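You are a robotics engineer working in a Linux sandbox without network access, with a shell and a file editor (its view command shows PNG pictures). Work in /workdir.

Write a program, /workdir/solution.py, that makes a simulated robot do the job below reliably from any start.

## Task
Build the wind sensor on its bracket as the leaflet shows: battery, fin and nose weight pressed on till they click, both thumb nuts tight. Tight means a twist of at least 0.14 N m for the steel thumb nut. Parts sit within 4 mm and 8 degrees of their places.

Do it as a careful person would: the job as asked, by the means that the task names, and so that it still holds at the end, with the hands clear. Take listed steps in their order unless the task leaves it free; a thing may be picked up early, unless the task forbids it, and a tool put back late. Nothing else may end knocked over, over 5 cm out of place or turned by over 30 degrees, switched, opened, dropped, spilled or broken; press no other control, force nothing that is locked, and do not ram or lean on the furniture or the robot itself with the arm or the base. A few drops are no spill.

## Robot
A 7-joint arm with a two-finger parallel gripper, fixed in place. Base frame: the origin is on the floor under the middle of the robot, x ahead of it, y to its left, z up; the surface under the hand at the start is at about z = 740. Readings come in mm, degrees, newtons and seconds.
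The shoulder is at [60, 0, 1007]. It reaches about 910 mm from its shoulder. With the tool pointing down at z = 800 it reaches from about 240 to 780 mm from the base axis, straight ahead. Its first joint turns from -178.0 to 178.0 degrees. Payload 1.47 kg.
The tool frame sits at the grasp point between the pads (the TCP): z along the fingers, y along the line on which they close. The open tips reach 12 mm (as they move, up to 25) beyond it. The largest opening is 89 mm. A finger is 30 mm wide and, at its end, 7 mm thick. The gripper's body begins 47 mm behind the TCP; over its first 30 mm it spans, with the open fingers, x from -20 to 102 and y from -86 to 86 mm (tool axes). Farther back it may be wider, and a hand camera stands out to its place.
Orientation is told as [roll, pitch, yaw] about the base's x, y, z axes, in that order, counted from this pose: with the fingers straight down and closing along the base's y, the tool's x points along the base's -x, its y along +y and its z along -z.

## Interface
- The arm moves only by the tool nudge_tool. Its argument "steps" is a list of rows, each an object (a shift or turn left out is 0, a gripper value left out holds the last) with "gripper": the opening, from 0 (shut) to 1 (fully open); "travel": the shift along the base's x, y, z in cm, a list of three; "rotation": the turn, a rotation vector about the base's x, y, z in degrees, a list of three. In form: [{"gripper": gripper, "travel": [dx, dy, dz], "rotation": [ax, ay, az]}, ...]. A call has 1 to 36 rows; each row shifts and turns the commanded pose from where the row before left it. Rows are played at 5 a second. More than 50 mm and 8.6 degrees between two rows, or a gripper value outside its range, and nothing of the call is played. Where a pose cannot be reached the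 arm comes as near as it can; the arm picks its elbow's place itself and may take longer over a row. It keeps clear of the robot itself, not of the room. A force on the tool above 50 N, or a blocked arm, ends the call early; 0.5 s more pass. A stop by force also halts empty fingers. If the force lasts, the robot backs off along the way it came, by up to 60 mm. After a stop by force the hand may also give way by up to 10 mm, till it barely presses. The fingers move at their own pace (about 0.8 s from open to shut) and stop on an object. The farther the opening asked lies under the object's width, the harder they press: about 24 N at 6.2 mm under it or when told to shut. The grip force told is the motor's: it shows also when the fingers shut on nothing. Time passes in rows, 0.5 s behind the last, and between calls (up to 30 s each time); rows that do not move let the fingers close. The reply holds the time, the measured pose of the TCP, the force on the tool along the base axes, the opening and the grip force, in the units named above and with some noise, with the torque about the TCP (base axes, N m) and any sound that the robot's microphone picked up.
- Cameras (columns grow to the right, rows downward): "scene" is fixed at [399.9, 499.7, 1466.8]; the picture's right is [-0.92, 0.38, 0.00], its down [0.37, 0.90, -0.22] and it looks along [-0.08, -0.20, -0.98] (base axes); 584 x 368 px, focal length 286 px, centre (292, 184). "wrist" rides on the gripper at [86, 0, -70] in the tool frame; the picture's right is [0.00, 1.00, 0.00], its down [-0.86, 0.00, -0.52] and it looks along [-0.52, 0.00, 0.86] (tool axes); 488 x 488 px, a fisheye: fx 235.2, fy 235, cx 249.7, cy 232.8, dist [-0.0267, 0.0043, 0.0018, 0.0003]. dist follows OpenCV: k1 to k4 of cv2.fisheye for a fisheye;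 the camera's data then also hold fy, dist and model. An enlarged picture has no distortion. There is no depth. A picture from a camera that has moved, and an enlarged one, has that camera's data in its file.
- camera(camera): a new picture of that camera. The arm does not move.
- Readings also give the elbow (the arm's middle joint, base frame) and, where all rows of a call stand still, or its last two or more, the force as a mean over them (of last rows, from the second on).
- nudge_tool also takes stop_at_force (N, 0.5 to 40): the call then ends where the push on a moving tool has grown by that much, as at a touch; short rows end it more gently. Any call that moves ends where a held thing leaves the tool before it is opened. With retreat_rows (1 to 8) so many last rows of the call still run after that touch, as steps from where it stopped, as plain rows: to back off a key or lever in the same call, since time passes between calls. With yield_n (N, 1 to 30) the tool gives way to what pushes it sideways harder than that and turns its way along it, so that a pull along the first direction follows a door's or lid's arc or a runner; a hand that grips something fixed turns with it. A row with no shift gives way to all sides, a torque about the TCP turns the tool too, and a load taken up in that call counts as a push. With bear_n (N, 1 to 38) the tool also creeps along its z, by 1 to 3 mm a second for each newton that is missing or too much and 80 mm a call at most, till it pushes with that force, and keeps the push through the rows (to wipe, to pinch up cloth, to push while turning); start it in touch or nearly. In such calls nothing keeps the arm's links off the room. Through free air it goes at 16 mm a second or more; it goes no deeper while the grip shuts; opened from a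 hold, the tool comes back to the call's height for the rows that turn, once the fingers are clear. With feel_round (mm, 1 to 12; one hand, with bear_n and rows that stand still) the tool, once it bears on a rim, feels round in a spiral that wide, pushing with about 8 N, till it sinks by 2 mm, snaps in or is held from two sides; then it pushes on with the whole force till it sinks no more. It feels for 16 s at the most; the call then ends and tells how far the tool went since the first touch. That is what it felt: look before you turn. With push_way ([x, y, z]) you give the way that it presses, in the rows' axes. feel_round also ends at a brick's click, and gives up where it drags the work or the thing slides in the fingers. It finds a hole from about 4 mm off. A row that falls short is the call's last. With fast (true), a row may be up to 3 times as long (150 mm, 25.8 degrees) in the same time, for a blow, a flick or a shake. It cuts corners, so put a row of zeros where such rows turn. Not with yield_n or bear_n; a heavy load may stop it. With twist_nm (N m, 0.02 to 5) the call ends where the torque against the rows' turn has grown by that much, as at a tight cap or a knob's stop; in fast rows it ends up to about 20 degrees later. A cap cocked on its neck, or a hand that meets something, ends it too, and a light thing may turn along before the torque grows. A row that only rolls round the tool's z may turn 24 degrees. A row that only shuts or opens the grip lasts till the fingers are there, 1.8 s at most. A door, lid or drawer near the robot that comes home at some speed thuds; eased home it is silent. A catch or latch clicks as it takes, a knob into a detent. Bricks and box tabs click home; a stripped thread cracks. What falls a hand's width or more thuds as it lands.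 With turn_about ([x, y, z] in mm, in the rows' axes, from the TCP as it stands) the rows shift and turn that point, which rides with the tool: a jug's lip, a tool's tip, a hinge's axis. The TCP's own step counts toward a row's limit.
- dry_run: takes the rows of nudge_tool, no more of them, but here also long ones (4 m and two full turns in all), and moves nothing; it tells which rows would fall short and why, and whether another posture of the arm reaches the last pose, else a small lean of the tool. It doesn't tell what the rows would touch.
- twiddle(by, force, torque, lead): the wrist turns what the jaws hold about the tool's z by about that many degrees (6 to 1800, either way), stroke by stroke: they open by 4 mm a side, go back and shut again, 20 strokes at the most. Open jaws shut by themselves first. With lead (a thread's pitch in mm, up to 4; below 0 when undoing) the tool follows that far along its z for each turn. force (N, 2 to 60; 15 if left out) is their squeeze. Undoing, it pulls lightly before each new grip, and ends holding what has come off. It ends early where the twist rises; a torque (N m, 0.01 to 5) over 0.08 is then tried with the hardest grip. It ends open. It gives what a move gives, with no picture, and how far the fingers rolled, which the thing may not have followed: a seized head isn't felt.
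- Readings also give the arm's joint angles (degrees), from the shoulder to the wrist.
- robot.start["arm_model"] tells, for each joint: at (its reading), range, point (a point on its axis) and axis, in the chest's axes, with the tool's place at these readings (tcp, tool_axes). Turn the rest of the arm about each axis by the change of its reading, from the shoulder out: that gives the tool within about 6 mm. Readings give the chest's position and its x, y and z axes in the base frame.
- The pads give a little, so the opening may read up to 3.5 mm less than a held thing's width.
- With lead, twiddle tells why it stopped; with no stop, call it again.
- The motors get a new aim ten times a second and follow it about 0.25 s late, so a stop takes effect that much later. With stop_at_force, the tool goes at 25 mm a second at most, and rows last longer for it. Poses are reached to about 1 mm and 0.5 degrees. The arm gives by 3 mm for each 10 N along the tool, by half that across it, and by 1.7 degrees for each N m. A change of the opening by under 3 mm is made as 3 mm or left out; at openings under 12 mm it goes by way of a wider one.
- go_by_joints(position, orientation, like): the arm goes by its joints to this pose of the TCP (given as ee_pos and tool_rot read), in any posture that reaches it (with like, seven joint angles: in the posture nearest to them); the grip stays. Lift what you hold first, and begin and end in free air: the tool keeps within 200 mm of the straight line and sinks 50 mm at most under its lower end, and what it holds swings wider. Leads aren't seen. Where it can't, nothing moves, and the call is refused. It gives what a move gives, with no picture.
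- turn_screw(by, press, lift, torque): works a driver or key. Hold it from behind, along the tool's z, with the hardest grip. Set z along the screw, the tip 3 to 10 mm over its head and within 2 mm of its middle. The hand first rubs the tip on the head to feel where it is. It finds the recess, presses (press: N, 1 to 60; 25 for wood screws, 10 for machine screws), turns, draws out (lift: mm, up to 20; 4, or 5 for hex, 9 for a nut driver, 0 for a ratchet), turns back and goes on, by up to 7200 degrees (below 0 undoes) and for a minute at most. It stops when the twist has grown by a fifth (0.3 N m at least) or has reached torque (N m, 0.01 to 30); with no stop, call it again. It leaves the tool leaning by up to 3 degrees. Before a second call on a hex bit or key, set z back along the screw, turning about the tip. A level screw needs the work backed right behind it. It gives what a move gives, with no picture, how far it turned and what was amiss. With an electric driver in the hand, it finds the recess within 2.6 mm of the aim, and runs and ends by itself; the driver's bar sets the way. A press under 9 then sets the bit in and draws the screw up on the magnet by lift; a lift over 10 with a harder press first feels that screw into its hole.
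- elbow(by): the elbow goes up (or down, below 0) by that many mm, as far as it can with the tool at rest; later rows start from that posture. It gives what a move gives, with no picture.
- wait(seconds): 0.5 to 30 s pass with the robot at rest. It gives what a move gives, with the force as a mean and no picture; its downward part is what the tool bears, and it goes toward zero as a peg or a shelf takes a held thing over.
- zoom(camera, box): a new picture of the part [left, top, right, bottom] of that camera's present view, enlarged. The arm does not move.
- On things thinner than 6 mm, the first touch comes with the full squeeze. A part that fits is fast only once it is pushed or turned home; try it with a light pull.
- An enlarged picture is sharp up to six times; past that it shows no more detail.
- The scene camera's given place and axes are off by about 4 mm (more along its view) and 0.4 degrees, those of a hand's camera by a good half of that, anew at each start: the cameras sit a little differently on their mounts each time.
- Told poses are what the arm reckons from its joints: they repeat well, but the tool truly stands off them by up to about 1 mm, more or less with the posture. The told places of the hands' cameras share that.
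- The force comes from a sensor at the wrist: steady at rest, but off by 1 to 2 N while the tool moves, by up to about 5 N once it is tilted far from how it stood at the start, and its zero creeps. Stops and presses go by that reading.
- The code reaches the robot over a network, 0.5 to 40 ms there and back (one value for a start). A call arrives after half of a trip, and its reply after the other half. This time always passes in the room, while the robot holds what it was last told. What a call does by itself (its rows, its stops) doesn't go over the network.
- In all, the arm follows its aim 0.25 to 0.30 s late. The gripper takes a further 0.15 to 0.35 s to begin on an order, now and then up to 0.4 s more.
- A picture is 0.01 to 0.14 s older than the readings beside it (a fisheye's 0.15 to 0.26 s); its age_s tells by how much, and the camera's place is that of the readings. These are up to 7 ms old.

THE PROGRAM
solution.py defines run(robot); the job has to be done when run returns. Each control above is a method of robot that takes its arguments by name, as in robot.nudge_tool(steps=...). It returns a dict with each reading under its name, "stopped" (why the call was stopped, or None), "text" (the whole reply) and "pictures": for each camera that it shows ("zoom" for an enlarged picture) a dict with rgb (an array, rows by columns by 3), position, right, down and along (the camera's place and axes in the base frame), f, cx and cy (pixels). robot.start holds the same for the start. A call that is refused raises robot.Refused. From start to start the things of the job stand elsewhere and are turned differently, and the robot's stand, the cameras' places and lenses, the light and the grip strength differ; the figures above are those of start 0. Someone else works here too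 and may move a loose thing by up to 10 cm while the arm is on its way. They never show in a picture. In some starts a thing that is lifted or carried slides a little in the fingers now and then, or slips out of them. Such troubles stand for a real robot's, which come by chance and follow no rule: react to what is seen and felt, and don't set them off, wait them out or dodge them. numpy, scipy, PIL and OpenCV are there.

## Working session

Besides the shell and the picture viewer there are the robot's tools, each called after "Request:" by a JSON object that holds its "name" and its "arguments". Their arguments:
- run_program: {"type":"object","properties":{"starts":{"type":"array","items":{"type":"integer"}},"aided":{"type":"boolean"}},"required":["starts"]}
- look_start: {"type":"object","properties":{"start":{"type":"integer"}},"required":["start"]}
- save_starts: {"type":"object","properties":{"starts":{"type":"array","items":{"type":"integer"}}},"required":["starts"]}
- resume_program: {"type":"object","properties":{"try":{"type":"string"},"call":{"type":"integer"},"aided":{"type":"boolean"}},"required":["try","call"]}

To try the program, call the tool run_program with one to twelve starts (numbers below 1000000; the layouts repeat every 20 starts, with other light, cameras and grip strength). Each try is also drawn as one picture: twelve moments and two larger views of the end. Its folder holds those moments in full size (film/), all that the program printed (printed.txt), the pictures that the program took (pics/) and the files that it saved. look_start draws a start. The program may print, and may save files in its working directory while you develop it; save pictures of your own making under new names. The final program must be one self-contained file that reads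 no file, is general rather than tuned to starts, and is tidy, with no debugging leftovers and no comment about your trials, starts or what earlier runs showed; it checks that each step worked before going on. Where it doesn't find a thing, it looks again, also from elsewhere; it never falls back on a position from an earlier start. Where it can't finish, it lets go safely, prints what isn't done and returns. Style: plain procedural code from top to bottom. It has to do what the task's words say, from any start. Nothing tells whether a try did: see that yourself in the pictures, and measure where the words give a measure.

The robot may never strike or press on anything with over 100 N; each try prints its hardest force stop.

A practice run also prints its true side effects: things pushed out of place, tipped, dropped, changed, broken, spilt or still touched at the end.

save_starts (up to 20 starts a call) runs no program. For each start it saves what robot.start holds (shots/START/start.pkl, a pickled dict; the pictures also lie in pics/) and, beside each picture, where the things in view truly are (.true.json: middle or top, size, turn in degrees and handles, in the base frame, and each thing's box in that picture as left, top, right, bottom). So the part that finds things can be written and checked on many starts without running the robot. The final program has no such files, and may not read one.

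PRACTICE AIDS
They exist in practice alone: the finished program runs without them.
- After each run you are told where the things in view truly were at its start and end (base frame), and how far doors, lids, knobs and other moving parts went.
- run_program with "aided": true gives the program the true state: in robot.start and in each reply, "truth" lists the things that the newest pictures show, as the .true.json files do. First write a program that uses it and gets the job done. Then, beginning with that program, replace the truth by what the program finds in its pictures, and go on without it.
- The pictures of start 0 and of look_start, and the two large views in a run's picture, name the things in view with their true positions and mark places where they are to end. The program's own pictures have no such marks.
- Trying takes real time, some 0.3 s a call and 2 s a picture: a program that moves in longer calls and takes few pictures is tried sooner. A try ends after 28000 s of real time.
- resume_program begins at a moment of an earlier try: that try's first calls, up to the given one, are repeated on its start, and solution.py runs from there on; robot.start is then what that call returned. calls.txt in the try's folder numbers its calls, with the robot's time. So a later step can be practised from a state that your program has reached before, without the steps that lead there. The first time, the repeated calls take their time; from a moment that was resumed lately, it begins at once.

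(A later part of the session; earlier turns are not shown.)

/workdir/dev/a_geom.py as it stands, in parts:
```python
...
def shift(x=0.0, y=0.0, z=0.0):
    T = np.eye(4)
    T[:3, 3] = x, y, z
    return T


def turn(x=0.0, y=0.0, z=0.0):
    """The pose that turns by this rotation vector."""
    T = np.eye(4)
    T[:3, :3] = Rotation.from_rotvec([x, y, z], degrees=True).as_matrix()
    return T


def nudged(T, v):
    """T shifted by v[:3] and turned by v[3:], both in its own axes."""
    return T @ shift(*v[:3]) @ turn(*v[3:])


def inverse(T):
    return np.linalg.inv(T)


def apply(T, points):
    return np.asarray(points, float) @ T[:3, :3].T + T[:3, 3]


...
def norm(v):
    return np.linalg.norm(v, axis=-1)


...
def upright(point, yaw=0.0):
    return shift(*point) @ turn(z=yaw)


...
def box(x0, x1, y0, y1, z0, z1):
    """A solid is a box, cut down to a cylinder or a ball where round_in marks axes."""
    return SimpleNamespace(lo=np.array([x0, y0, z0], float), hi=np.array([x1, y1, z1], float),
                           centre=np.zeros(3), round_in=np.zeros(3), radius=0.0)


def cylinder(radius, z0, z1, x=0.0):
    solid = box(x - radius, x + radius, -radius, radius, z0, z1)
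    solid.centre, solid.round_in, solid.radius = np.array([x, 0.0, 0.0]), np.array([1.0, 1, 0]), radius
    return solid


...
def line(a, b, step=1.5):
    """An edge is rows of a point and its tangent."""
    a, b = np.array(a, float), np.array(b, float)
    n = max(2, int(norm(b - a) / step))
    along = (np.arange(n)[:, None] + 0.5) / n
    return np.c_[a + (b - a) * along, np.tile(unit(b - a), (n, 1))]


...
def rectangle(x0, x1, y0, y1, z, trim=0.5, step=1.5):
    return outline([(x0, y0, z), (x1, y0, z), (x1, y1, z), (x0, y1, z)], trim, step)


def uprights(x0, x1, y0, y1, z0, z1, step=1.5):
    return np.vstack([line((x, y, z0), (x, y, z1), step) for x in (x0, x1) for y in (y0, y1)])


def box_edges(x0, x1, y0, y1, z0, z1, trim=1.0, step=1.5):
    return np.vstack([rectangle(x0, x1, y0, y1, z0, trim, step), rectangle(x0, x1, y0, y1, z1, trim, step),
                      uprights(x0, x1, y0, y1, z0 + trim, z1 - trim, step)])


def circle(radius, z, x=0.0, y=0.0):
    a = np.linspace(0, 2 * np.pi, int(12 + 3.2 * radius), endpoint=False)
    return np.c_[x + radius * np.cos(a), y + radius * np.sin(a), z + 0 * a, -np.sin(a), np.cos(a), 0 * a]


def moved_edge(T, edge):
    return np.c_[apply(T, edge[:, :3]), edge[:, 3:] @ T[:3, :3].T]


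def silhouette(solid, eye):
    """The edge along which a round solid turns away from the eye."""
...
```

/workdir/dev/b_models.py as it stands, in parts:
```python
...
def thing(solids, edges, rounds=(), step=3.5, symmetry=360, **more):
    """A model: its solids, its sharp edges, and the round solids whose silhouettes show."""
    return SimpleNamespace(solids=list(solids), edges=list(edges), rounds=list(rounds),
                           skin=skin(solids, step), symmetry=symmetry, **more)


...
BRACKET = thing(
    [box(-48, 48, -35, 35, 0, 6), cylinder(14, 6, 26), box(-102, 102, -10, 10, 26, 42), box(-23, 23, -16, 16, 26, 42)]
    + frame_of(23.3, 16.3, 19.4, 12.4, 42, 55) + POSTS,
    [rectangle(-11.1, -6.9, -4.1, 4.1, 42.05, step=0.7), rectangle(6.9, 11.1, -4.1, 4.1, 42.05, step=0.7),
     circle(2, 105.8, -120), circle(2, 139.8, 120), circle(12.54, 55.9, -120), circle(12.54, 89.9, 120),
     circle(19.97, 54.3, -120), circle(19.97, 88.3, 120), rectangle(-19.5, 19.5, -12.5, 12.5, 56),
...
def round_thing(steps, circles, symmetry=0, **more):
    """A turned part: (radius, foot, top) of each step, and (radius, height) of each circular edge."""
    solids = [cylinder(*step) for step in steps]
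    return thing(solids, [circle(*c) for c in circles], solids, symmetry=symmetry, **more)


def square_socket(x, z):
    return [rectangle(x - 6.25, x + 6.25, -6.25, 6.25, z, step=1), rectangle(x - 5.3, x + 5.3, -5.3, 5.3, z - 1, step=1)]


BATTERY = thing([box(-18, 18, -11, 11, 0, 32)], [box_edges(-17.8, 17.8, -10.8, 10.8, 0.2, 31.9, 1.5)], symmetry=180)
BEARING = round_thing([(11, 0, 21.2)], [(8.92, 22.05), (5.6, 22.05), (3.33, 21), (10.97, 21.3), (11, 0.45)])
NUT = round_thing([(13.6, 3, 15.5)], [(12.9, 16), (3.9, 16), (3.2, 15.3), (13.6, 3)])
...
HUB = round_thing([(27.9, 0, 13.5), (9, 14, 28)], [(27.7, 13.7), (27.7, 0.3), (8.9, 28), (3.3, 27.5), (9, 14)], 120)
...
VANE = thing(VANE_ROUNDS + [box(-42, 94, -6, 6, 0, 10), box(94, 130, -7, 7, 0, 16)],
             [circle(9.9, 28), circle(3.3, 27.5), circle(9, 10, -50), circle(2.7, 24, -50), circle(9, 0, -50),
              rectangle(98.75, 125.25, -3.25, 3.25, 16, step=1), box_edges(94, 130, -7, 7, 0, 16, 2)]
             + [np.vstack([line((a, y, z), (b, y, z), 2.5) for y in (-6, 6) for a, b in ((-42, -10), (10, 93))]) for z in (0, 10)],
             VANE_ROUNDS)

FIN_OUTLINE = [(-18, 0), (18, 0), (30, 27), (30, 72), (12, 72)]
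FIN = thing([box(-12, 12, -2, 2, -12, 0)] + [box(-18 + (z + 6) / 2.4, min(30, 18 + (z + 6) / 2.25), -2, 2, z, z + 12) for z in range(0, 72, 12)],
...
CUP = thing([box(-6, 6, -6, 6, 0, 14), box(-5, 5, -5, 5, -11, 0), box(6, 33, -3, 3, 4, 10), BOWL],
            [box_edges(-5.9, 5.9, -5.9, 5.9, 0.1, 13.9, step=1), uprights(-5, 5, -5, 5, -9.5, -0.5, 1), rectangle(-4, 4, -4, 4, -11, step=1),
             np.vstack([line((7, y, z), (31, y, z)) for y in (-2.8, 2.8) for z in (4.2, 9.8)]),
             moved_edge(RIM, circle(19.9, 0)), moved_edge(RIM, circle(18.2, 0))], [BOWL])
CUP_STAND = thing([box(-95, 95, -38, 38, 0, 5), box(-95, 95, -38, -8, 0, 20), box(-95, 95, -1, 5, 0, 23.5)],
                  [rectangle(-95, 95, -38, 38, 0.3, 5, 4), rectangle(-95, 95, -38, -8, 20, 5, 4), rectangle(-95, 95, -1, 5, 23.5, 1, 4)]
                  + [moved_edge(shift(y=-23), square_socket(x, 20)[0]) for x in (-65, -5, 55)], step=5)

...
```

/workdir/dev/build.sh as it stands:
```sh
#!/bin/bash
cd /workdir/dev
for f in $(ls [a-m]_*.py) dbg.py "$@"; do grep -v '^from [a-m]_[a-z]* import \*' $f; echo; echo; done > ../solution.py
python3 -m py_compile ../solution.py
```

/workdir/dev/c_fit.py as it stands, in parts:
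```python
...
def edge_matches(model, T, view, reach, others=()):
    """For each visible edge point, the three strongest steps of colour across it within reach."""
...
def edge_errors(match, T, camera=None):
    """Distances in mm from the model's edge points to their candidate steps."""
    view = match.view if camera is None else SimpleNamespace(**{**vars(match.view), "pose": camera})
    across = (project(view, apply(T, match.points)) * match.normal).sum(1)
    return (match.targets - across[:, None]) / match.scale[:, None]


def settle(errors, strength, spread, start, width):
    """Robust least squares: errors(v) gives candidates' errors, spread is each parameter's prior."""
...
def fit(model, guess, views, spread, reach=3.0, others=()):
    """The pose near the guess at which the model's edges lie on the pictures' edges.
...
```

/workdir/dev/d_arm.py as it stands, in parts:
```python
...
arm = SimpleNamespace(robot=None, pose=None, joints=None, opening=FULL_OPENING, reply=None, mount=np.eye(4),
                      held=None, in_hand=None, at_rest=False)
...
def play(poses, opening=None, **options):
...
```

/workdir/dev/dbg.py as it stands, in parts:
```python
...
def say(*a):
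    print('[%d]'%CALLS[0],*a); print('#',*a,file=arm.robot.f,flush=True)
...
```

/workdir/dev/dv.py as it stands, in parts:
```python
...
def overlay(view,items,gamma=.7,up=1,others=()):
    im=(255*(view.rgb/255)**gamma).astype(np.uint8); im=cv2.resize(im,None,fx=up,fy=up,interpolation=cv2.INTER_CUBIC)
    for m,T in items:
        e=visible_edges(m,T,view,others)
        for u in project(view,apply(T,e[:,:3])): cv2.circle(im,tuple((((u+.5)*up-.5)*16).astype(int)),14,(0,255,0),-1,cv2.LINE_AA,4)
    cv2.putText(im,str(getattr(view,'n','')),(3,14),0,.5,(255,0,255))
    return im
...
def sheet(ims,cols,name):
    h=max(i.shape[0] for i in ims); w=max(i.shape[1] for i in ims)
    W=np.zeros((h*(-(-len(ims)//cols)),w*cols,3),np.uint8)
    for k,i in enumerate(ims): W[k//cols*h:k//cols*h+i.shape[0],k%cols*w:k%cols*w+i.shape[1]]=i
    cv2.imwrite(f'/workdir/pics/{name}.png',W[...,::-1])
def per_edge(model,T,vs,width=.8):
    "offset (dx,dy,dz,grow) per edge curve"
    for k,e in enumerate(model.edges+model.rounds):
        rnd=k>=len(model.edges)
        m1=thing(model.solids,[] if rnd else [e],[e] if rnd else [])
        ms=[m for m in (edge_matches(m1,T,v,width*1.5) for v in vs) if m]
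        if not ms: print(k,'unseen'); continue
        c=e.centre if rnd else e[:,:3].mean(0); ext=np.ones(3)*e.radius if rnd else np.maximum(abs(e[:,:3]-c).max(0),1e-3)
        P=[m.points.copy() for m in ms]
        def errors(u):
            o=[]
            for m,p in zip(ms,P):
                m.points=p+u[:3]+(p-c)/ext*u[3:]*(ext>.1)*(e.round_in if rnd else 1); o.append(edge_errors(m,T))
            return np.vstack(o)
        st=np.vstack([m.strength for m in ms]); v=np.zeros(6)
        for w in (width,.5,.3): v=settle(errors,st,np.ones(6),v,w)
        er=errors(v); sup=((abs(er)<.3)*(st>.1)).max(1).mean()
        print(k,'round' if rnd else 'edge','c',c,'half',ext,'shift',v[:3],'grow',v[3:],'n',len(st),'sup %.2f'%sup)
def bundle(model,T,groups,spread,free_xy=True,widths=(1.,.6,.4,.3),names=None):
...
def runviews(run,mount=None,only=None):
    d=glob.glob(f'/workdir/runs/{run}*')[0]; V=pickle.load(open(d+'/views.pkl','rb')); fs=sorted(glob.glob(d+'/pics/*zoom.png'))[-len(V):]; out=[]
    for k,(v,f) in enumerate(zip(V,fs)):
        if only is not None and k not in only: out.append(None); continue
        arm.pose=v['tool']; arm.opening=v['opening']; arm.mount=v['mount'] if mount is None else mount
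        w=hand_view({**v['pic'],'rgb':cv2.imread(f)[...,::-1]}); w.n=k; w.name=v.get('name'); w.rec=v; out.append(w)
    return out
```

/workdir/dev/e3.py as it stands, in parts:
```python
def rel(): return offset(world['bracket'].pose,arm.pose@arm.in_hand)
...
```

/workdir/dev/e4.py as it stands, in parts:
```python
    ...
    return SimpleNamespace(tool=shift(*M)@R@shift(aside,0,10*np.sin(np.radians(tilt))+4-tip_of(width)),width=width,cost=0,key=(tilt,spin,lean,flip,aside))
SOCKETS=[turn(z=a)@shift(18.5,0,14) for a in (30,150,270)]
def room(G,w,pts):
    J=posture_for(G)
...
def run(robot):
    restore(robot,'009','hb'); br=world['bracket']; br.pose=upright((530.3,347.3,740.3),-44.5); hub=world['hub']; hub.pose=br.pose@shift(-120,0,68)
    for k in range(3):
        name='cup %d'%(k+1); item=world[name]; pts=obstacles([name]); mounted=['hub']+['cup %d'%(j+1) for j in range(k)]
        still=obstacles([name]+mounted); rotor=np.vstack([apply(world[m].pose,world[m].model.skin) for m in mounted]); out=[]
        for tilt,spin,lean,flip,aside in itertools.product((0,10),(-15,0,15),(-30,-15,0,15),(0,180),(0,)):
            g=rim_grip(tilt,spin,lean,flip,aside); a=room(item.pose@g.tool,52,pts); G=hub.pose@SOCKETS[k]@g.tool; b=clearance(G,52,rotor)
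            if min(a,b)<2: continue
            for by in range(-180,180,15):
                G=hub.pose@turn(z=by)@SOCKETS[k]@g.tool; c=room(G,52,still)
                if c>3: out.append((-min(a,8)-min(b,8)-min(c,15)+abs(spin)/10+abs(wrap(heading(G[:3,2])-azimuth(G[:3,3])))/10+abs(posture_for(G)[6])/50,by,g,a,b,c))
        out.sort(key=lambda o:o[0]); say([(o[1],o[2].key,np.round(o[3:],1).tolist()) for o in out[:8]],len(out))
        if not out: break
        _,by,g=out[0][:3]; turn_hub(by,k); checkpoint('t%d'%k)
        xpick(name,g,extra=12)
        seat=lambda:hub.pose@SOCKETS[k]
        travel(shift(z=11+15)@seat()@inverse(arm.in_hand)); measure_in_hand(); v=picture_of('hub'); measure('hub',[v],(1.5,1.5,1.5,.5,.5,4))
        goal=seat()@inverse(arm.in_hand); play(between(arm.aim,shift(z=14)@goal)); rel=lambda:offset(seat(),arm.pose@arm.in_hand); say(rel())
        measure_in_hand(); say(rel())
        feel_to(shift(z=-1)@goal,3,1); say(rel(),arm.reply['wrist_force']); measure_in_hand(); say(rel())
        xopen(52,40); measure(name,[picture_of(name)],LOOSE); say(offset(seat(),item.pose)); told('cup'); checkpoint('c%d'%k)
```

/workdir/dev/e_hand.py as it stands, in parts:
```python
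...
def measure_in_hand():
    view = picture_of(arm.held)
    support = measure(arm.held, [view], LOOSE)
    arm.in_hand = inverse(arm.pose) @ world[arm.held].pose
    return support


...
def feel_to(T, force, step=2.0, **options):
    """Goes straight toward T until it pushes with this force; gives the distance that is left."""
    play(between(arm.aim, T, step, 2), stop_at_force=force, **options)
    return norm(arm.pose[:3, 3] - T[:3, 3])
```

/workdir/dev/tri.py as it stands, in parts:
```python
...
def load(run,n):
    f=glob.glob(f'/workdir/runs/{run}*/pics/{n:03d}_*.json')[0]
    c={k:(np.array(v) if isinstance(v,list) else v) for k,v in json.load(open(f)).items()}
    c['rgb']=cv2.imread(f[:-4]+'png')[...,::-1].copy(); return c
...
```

View /workdir/pics/m1.png

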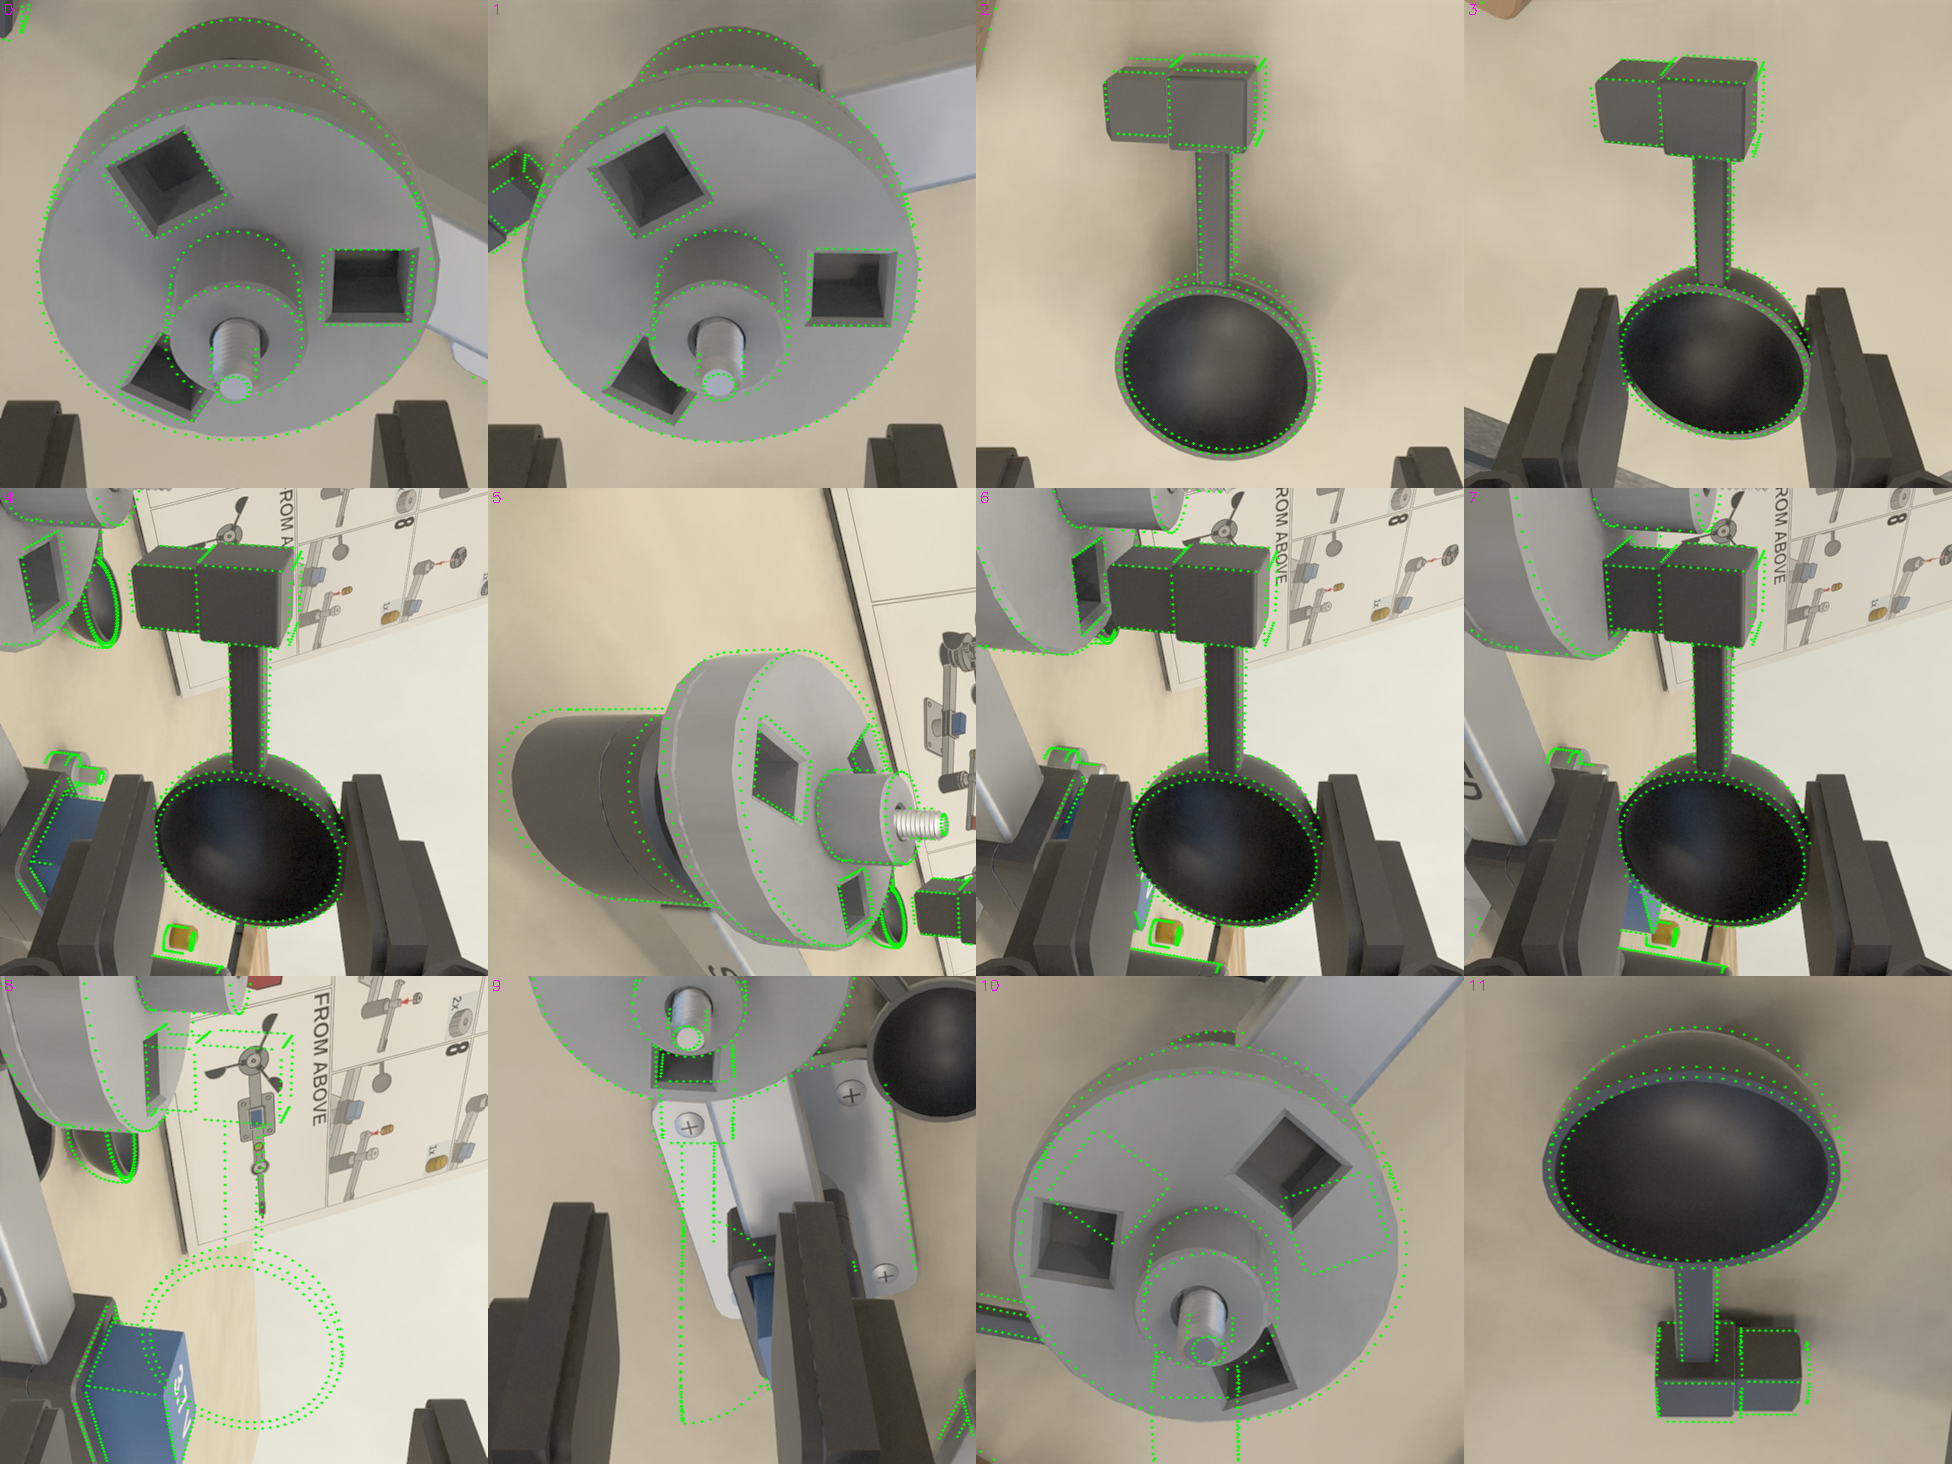

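```bash
cd /workdir/dev; cat > pf.py <<'E'
"parametric bundle: builder(p)->model ; every view gets its own pose offset"
from dv import *
import c_fit,a_geom
def pfit(builder,p0,items,spread,widths=(1.,.7,.5,.35,.3),prior=.7,others=()):
    names=list(p0); p=np.array([p0[k] for k in names],float); poses=[T for T,_ in items]
    counts=[]; 
    for w in widths:
        m=builder(SimpleNamespace(**dict(zip(names,p))))
        def pts(mod,eye): return np.vstack(mod.edges+[silhouette(s,eye) for s in mod.rounds])
        pert=[builder(SimpleNamespace(**dict(zip(names,p+.02*np.eye(len(p))[i])))) for i in range(len(p))]
        rowsA=[];E=[];S=[]
        for g,(T,(_,v)) in enumerate(zip(poses,items)):
            mt=edge_matches(m,T,v,1.5*w,others)
            if mt is None: continue
            eye=apply(inverse(T),v.pose[:3,3]); P=mt.points.copy(); e0=edge_errors(mt,T); A=np.zeros((len(P),len(p)+6*len(items)))
            from scipy.spatial import cKDTree
            base=pts(m,eye); idx=cKDTree(base[:,:3]).query(P)[1]
            for i,q in enumerate(pert):
                Q=pts(q,eye)
                if len(Q)==len(base): d=Q[idx,:3]-P
                else:
                    j=cKDTree(Q[:,:3]).query(P)[1]; d=Q[j,:3]-P; d-=Q[j,3:]*(d*Q[j,3:]).sum(1)[:,None]; d[norm(d)>.06]=0
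                if abs(d).max()>.1: d[norm(d)>.1]=0
                mt.points=P+d; A[:,i]=(e0-edge_errors(mt,T))[:,0]/.02
            mt.points=P
            for i in range(6): A[:,len(p)+6*g+i]=(e0-edge_errors(mt,nudged(T,.02*np.eye(6)[i])))[:,0]/.02
            rowsA.append(A);E.append(e0);S.append(mt.strength)
        A=np.vstack(rowsA);E=np.vstack(E);S=np.vstack(S)
        v=settle(lambda u:E-(A@u)[:,None],S,np.r_[np.full(len(p),prior),np.tile(spread,len(items))],np.zeros(A.shape[1]),w)
        p+=v[:len(p)]; poses=[nudged(T,v[len(p)+6*g:][:6]) for g,T in enumerate(poses)]
    r=E-(A@v)[:,None]; print('sup %.2f'%((abs(r)<.2)*(S>.1)).max(1).mean(),', '.join('%s=%.2f'%x for x in zip(names,p)))
    return builder(SimpleNamespace(**dict(zip(names,p)))),poses
def prefit(m,T,v,sp=(2,2,2,1,1,2)): return fit(m,T,[v],sp,2.5)[0],v
M0=nudged(np.eye(4),[1.71,-0.52,1.24,0.07,-0.05,-0.31])
E
cat > t11.py <<'E'
from pf import *
V=runviews('007',M0); P=pickle.load(open('p7.pkl','rb')); W=runviews('011'); U=runviews('009')
def cup(p):
    BOWL=box(p.bx-20,p.bx+20,p.by,p.by+20,p.bz-20,p.bz+20); BOWL.centre,BOWL.round_in,BOWL.radius=np.array([p.bx,p.by,p.bz]),np.ones(3),p.R
    RIM=shift(*BOWL.centre)@turn(x=90)
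    return thing([box(-p.hx,p.hx,-p.hy,p.hy,0,p.h),box(-5,5,-5,5,-p.L,0),box(6,33,-p.w,p.w,p.z0,p.z1),BOWL],
     [box_edges(-p.hx,p.hx,-p.hy,p.hy,0.1,p.h,step=1.03),uprights(-p.pg,p.pg,-p.pg,p.pg,-8.5,-.5,1.03),rectangle(-p.pe,p.pe,-p.pe,p.pe,-p.L,step=1.03),rectangle(-p.pg,p.pg,-p.pg,p.pg,-p.L2,step=1.03),
      np.vstack([line((7,y,z),(31,y,z)) for y in(-p.w,p.w) for z in(p.z0,p.z1)]),moved_edge(RIM,circle(p.r1,0)),moved_edge(RIM,circle(p.r2,0))],[BOWL])
items=[prefit(CUP,P['cup'],V[k]) for k in range(10)]+[prefit(CUP,W[k].rec['world']['cup 1'],W[k]) for k in (2,3,4)]+[prefit(CUP,W[k].rec['world']['cup 2'],W[k]) for k in (11,)]
m,ps=pfit(cup,dict(bx=52,by=-3,bz=7,R=20,hx=5.9,hy=5.9,h=12.8,L=10.8,L2=9.5,w=2.8,z0=4.2,z1=9.8,pg=5,pe=4,r1=19.9,r2=18.2),items,[.3,.3,.3,.5,.5,.5])
ims=[overlay(v,[(m,T)],.45) for T,(_,v) in list(zip(ps,items))[1:12:3]]
def hub(p):
    m=round_thing([(p.R,0,13.5),(p.b,14,28)],[(p.R1,p.z1),(p.R0,p.z0),(p.b1,p.zb),(p.rb,28),(p.b,14)],120); m.solids[1].hi[2]=27.9
    m.edges+=[moved_edge(turn(z=a),e) for a in(30,150,270) for e in [rectangle(p.x-p.s,p.x+p.s,-p.s,p.s,14,step=1.03),rectangle(p.x-p.t,p.x+p.t,-p.t,p.t,p.zt,step=1.03)]]
    m.solids=[cylinder(27.5,0,12.9),cylinder(9,13,27.9)]
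    return m
items=[prefit(HUB,P['hub'],V[k]) for k in range(60,71)]+[prefit(HUB,W[k].rec['world']['hub'],W[k]) for k in (0,1,5)]
m,ps=pfit(hub,dict(R=27.9,R1=27.7,z1=13.7,R0=27.7,z0=.3,b=9,b1=8.9,zb=28,rb=3.9,x=18.5,s=6.25,t=5.3,zt=13),items,[.3,.3,.3,.2,.2,.5])
ims+=[overlay(v,[(m,T)],.45) for T,(_,v) in list(zip(ps,items))[1:14:4]]
def vane(p):
    R=[cylinder(p.b,0,28),cylinder(p.n,0,p.h,p.nx),cylinder(p.pin,p.h,p.ph-1,p.nx)]
    return thing(R+[box(-42,94,-p.w,p.w,0,p.h),box(p.x0,p.x1,-p.bw,p.bw,0,p.bh)],[circle(p.b1,p.bz),circle(p.rb,p.bz),circle(p.n,p.h,p.nx),circle(p.pt,p.ph,p.nx),circle(p.n,0.2,p.nx),rectangle(p.s0,p.s1,-p.sw,p.sw,p.bh,step=1.03),box_edges(p.x0,p.x1,-p.bw,p.bw,0.2,p.bh,2)]+[np.vstack([line((a,y,z),(b,y,z),2.5) for y in(-p.w,p.w) for a,b in((-42,-10),(10,93))]) for z in(0.2,p.h)],R)
B=upright((530.3,347.3,740.3),-44.5); ot=[(BRACKET.solids,B)]
items=[(fit(VANE,P['vane'],[V[k]],(2,2,1,0,0,.5),2.5,ot)[0],V[k]) for k in range(81,108)]
m,ps=pfit(vane,dict(b=10,b1=9.9,bz=28,rb=3.9,n=9,h=10,nx=-50,pin=3.7,pt=2.7,ph=24,w=6,x0=94,x1=130,bw=7,bh=16,s0=98.75,s1=125.25,sw=3.25),items,[.3,.3,.3,.05,.05,.1],others=ot,widths=(1.5,1,.7,.5,.35,.3))
ims+=[overlay(v,[(m,T)],.45,others=ot) for T,(_,v) in [list(zip(ps,items))[k] for k in (1,2,8,17)]]
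def nut(p): 
    m=round_thing([(p.R,p.z0,15)],[(p.r1,p.h),(p.r2,p.h),(p.r3,p.z3),(p.R0,p.z0)]); return m
items=[prefit(NUT,P['nut'],V[k],(2,2,2,0,0,0)) for k in range(49,60)]
m,ps=pfit(nut,dict(R=13.6,z0=3,r1=12.9,h=16,r2=3.9,r3=3.2,z3=15.3,R0=13.6),items,[.3,.3,.1,0,0,0])
ims+=[overlay(v,[(m,T)],.9) for T,(_,v) in list(zip(ps,items))[0:8:2]]
sheet(ims,4,'m1')
E
python3 t11.py
```

```text
sup 0.83 bx=51.81, by=-3.08, bz=6.72, R=19.86, hx=5.95, hy=5.56, h=13.17, L=10.77, L2=9.60, w=1.97, z0=3.90, z1=9.68, pg=5.03, pe=3.87, r1=19.99, r2=18.31
sup 0.86 R=27.96, R1=27.94, z1=13.20, R0=27.94, z0=0.02, b=8.97, b1=8.98, zb=27.44, rb=3.79, x=18.39, s=6.23, t=5.20, zt=12.98
sup 0.61 b=9.80, b1=9.93, bz=27.78, rb=3.10, n=9.91, h=11.77, nx=-50.98, pin=3.98, pt=2.81, ph=24.17, w=5.76, x0=93.56, x1=128.68, bw=6.86, bh=15.53, s0=99.02, s1=124.67, sw=2.16
sup 0.93 R=13.92, z0=4.03, r1=12.92, h=15.96, r2=3.92, r3=3.30, z3=15.31, R0=13.70
```

View /workdir/pics/m1.png

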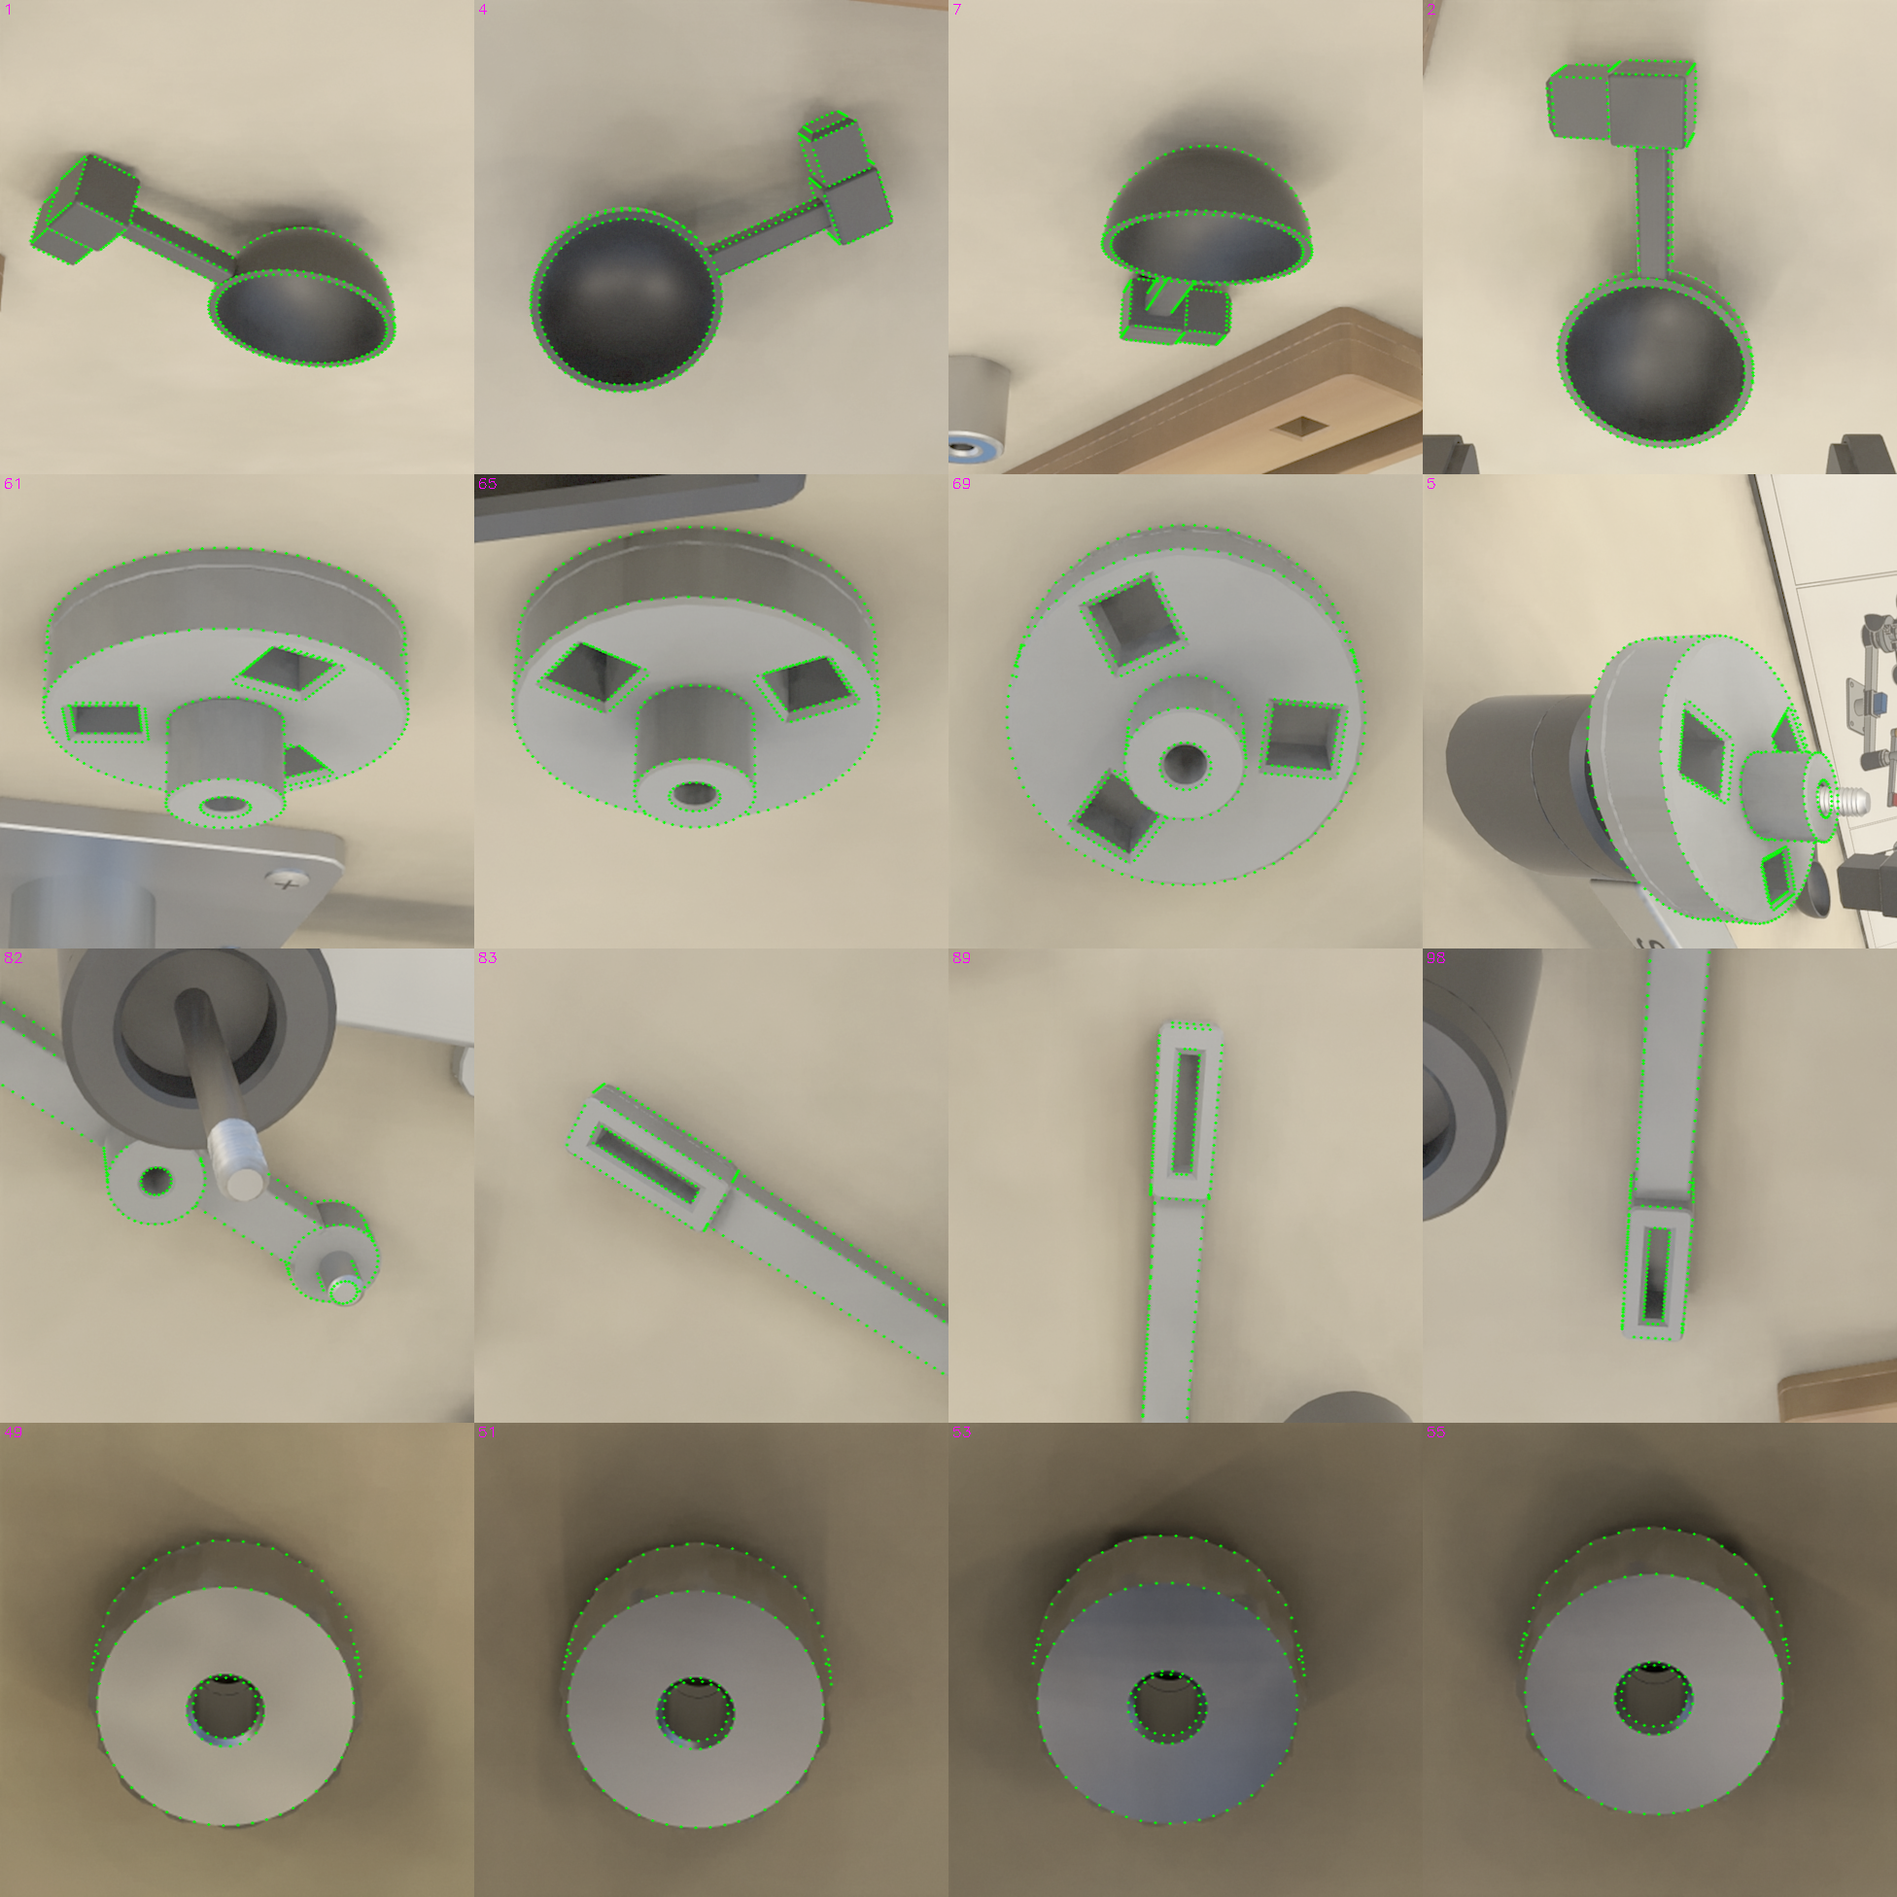

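```bash
cd /workdir/dev; python3 - <<'E'
s=open('b_models.py').read()
a=s.index('NUT = '); b=s.index('NOSE = ')
s=s[:a]+'''NUT = round_thing([(13.9, 4, 15)], [(12.92, 16), (3.92, 16), (3.3, 15.3), (13.7, 4)])
NUT.solids.append(cylinder(8, 0, 4))
'''+s[b:]
a=s.index('HUB = '); b=s.index('FIN_OUTLINE')
s=s[:a]+'''SOCKETS = [turn(z=angle) @ shift(18.4, 0, 14) for angle in (30, 150, 270)]
SOCKET_MOUTH = [rectangle(-6.23, 6.23, -6.23, 6.23, 0, step=1), rectangle(-5.2, 5.2, -5.2, 5.2, -1, step=1)]
HUB = round_thing([(27.95, 0, 13.2), (9, 14, 27.9)], [(27.94, 13.2), (27.94, 0), (8.98, 27.45), (3.8, 28), (9, 14)], 120)
HUB.edges += [moved_edge(socket, edge) for socket in SOCKETS for edge in SOCKET_MOUTH]

VANE_ROUNDS = [cylinder(9.9, 0, 28), cylinder(9.9, 0, 11.8, -51), cylinder(4, 12, 23, -51)]
VANE = thing(VANE_ROUNDS + [box(-42, 94, -5.8, 5.8, 0, 11.8), box(93.6, 128.7, -6.9, 6.9, 0, 15.3)],
             [circle(9.93, 27.8), circle(3.1, 27.7), circle(9.9, 11.8, -51), circle(2.8, 24.1, -51), circle(9.9, 0.2, -51),
              rectangle(99, 124.7, -2.2, 2.2, 15.5, step=1), box_edges(93.6, 128.7, -6.9, 6.9, 0.2, 15.5, 2)]
             + [line((a, y, z), (b, y, z), 2.5) for y in (-5.8, 5.8) for z in (0.2, 11.8) for a, b in ((-42, -10), (10, 93))],
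             VANE_ROUNDS)

'''+s[b:]
a=s.index('BOWL = '); b=s.index('CUP_STAND')
s=s[:a]+'''BOWL = box(31.8, 71.8, -3.1, 16.9, -13.3, 26.7)
BOWL.centre, BOWL.round_in, BOWL.radius = np.array([51.8, -3.1, 6.7]), np.ones(3), 19.87
RIM = shift(*BOWL.centre) @ turn(x=90)
CUP = thing([box(-6, 6, -5.6, 5.6, 0, 13.2), box(-5, 5, -5, 5, -10.8, 0), box(6, 33, -2, 2, 3.9, 9.7), BOWL],
            [box_edges(-5.95, 5.95, -5.56, 5.56, 0.1, 13.17, step=1), uprights(-5, 5, -5, 5, -8.5, -0.5, 1),
             rectangle(-3.9, 3.9, -3.9, 3.9, -10.8, step=1), rectangle(-5, 5, -5, 5, -9.6, step=1),
             moved_edge(RIM, circle(20, 0)), moved_edge(RIM, circle(18.3, 0))]
            + [line((7, y, z), (31, y, z)) for y in (-2, 2) for z in (3.9, 9.7)], [BOWL])
'''+s[b:]
s=s.replace("[moved_edge(shift(y=-23), square_socket(x, 20)[0]) for x in (-65, -5, 55)]","[moved_edge(shift(x, -23, 20), SOCKET_MOUTH[0]) for x in (-65, -5, 55)]")
a=s.index('def square_socket'); b=s.index('BATTERY = ')
s=s[:a]+s[b:]
open('b_models.py','w').write(s)
s=open('e4.py').read()
s=s.replace("SOCKETS=[turn(z=a)@shift(18.5,0,14) for a in (30,150,270)]\n","")
s=s.replace("feel_to(shift(z=-1)@goal,3,1); say(rel(),arm.reply['wrist_force']); measure_in_hand(); say(rel())",
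"""feel_to(shift(z=-1)@goal,3,1); say(rel(),arm.reply['wrist_force'])
        for opt in ([dict(bear_n=5,yield_n=1),dict(bear_n=9,yield_n=1)],[dict(bear_n=5),dict(bear_n=9)],[dict(bear_n=8,feel_round=2),dict(bear_n=9)])[k]:
            play([arm.aim]*8,push_way=[0,0,-1],**opt); say(opt,rel(),arm.reply['wrist_force'],arm.reply['moment'])
        measure_in_hand(); say(rel())""")
s=s.replace("SOCKETS[k]@g.tool; b=","SOCKETS[k]@g.tool; b=")
open('e4.py','w').write(s)
E
./build.sh e4.py
```

```text
(no output)
```

Request:
{"name": "resume_program", "arguments": {"try": "009_start0", "call": 158, "aided": true}}

```text
start 0: the program crashed; ended at 291 s after 64 calls; force stops 0; side effects: wind cup is still touched; picture: runs/012_start0/film.png
truly, at the start (base frame, mm): bearing middle [510.0, 454.0, 751.0], turned 117.0 degrees; bearing middle [226.0, 513.0, 751.0], turned 125.0 degrees; rotor hub middle [455.0, 277.0, 754.0], turned -60.0 degrees; wind cup middle [151.0, 577.0, 748.0], turned 162.0 degrees; wind cup middle [407.0, 495.0, 748.0], turned 66.0 degrees; wind cup middle [621.0, 453.0, 748.0], turned -95.0 degrees; vane arm middle [658.0, 277.0, 754.0], turned -69.0 degrees; tail fin middle [776.0, 158.0, 787.0], turned -53.0 degrees; nose weight middle [857.0, 192.0, 751.0], turned 146.0 degrees; sensor battery middle [540.0, 229.0, 756.0], turned 139.0 degrees; steel thumb nut middle [287.0, 284.0, 748.0], turned -112.0 degrees; steel thumb nut middle [340.0, 366.0, 748.0], turned 37.0 degrees; cup stand middle [289.0, 571.0, 752.0], turned -45.0 degrees
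truly, at the end (base frame, mm): bearing middle [445.0, 432.0, 797.0], turned 58.0 degrees; bearing middle [616.0, 262.0, 831.0], turned 86.0 degrees; rotor hub middle [446.0, 431.0, 822.0], turned 136.0 degrees; wind cup middle [394.0, 439.0, 827.0], turned 165.0 degrees; wind cup middle [406.0, 495.0, 788.0], turned 65.0 degrees; wind cup middle [621.0, 453.0, 748.0], turned -95.0 degrees; vane arm middle [658.0, 277.0, 754.0], turned -69.0 degrees; tail fin middle [776.0, 158.0, 787.0], turned -53.0 degrees; nose weight middle [857.0, 192.0, 751.0], turned 146.0 degrees; sensor battery middle [530.0, 347.0, 798.0], turned -45.0 degrees; steel thumb nut middle [287.0, 284.0, 748.0], turned -112.0 degrees; steel thumb nut middle [340.0, 366.0, 748.0], turned 37.0 degrees; cup stand middle [289.0, 571.0, 752.0], turned -45.0 degrees; leaflet middle [709.0, 602.0, 873.0], turned -40.0 degrees
 0.49  0.54 13.95  0.25  0.15 -0.34]
[188] [ 0.51  1.39  6.95  0.25  0.15 -0.34] [-2.3, 1.0, -0.4]
[189] {'bear_n': 5, 'yield_n': 1} [ 0.42  1.61 -2.03  0.75  0.76 -0.45] [-1.6, -0.4, 4.4] [0.28, -0.05, -0.27]
[190] {'bear_n': 9, 'yield_n': 1} [ 2.34  2.73 -7.19  1.15  0.56 -0.45] [-1.3, -1.2, 7.3] [0.23, -0.09, -0.33]
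[192] measure cup 1 [7] [-0.3   1.77  4.37  1.81  4.91 -0.11] support 0.93
[192] [ 2.14  4.51 -2.55  3.07  5.57 -0.52]
[196] measure cup 1 [8] [-2.39 -3.16  2.24 -2.35 -1.16 -1.79] support 0.98
[196] [-0.06  1.26 -0.26  0.63  4.46 -2.23]
[197] truth wind cup [-68.67  -9.02  85.7 ] yaw -17.5 tilt 5 [803.0, 850.0]
[197] truth wind cup [-191.47   18.92    7.7 ] yaw 110.5 tilt 90 [730.0, 767.0]
[197] truth wind cup [ -9.39 138.96   7.7 ] yaw -50.5 tilt 90 [730.0, 767.0]
[197] truth cup stand [-328.9    -9.58   11.7 ] yaw -0.5 tilt 0 [740.0, 763.0]
[197] checkpoint c0
[197] [(-135, (0, 0, -15, 0, 0), [12.7, 27.8, 19.0]), (-150, (0, 0, -30, 0, 0), [10.5, 29.2, 21.5]), (-135, (0, -15, -15, 180, 0), [9.8, 30.0, 25.7]), (-135, (10, 0, -15, 0, 0), [6.6, 27.5, 27.1]), (-150, (10, 0, -30, 0, 0), [6.3, 28.4, 30.0]), (-120, (0, 0, -30, 0, 0), [10.5, 29.2, 13.9]), (-135, (0, -15, -15, 0, 0), [9.8, 30.0, 25.7]), (-120, (10, 0, -30, 0, 0), [6.3, 28.4, 14.9])] 132
[203] measure cup 1 [9] [-0.25 -1.24  0.22 -0.19  0.98  0.1 ] support 0.95
[204] left 0.2332117670274671
[205] [-0.3, 0.5, 0.2]
[206] pressed [-0.02  0.14  1.48  0.09  0.22 -0.11]
[207] [-1.9, -0.1, 4.3] [-0.03, -0.01, 0.01]
[211] measure hub [10] [ 0.38 -0.46  0.28  0.23 -0.26  0.42] support 0.97
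[211] checkpoint t1
[216] measure cup 2 [11] [ 0.08  0.35  1.2   0.16 -0.11 -0.93] support 0.96
[216] clear 11.695729884709406
[218] left 0.43883173185778007
[219] width 38.1
[222] measure cup 2 [12] [-4.02  1.39 -0.2  -0.8   0.24  1.05] support 0.94
[222] in hand [-4.4   1.53  0.23 -0.66  0.23  1.02]
Traceback (most recent call last):
  File "solution.py", line 867, in run
    travel(shift(z=11+15)@seat()@inverse(arm.in_hand)); measure_in_hand(); v=picture_of('hub'); measure('hub',[v],(1.5,1.5,1.5,.5,.5,4))
    ~~~~~~^^^^^^^^^^^^^^^^^^^^^^^^^^^^^^^^^^^^^^^^^^^^
  File "solution.py", line 668, in travel
    raise Trouble("no free way for the hand")
<run_path>.Trouble: no free way for the hand
```

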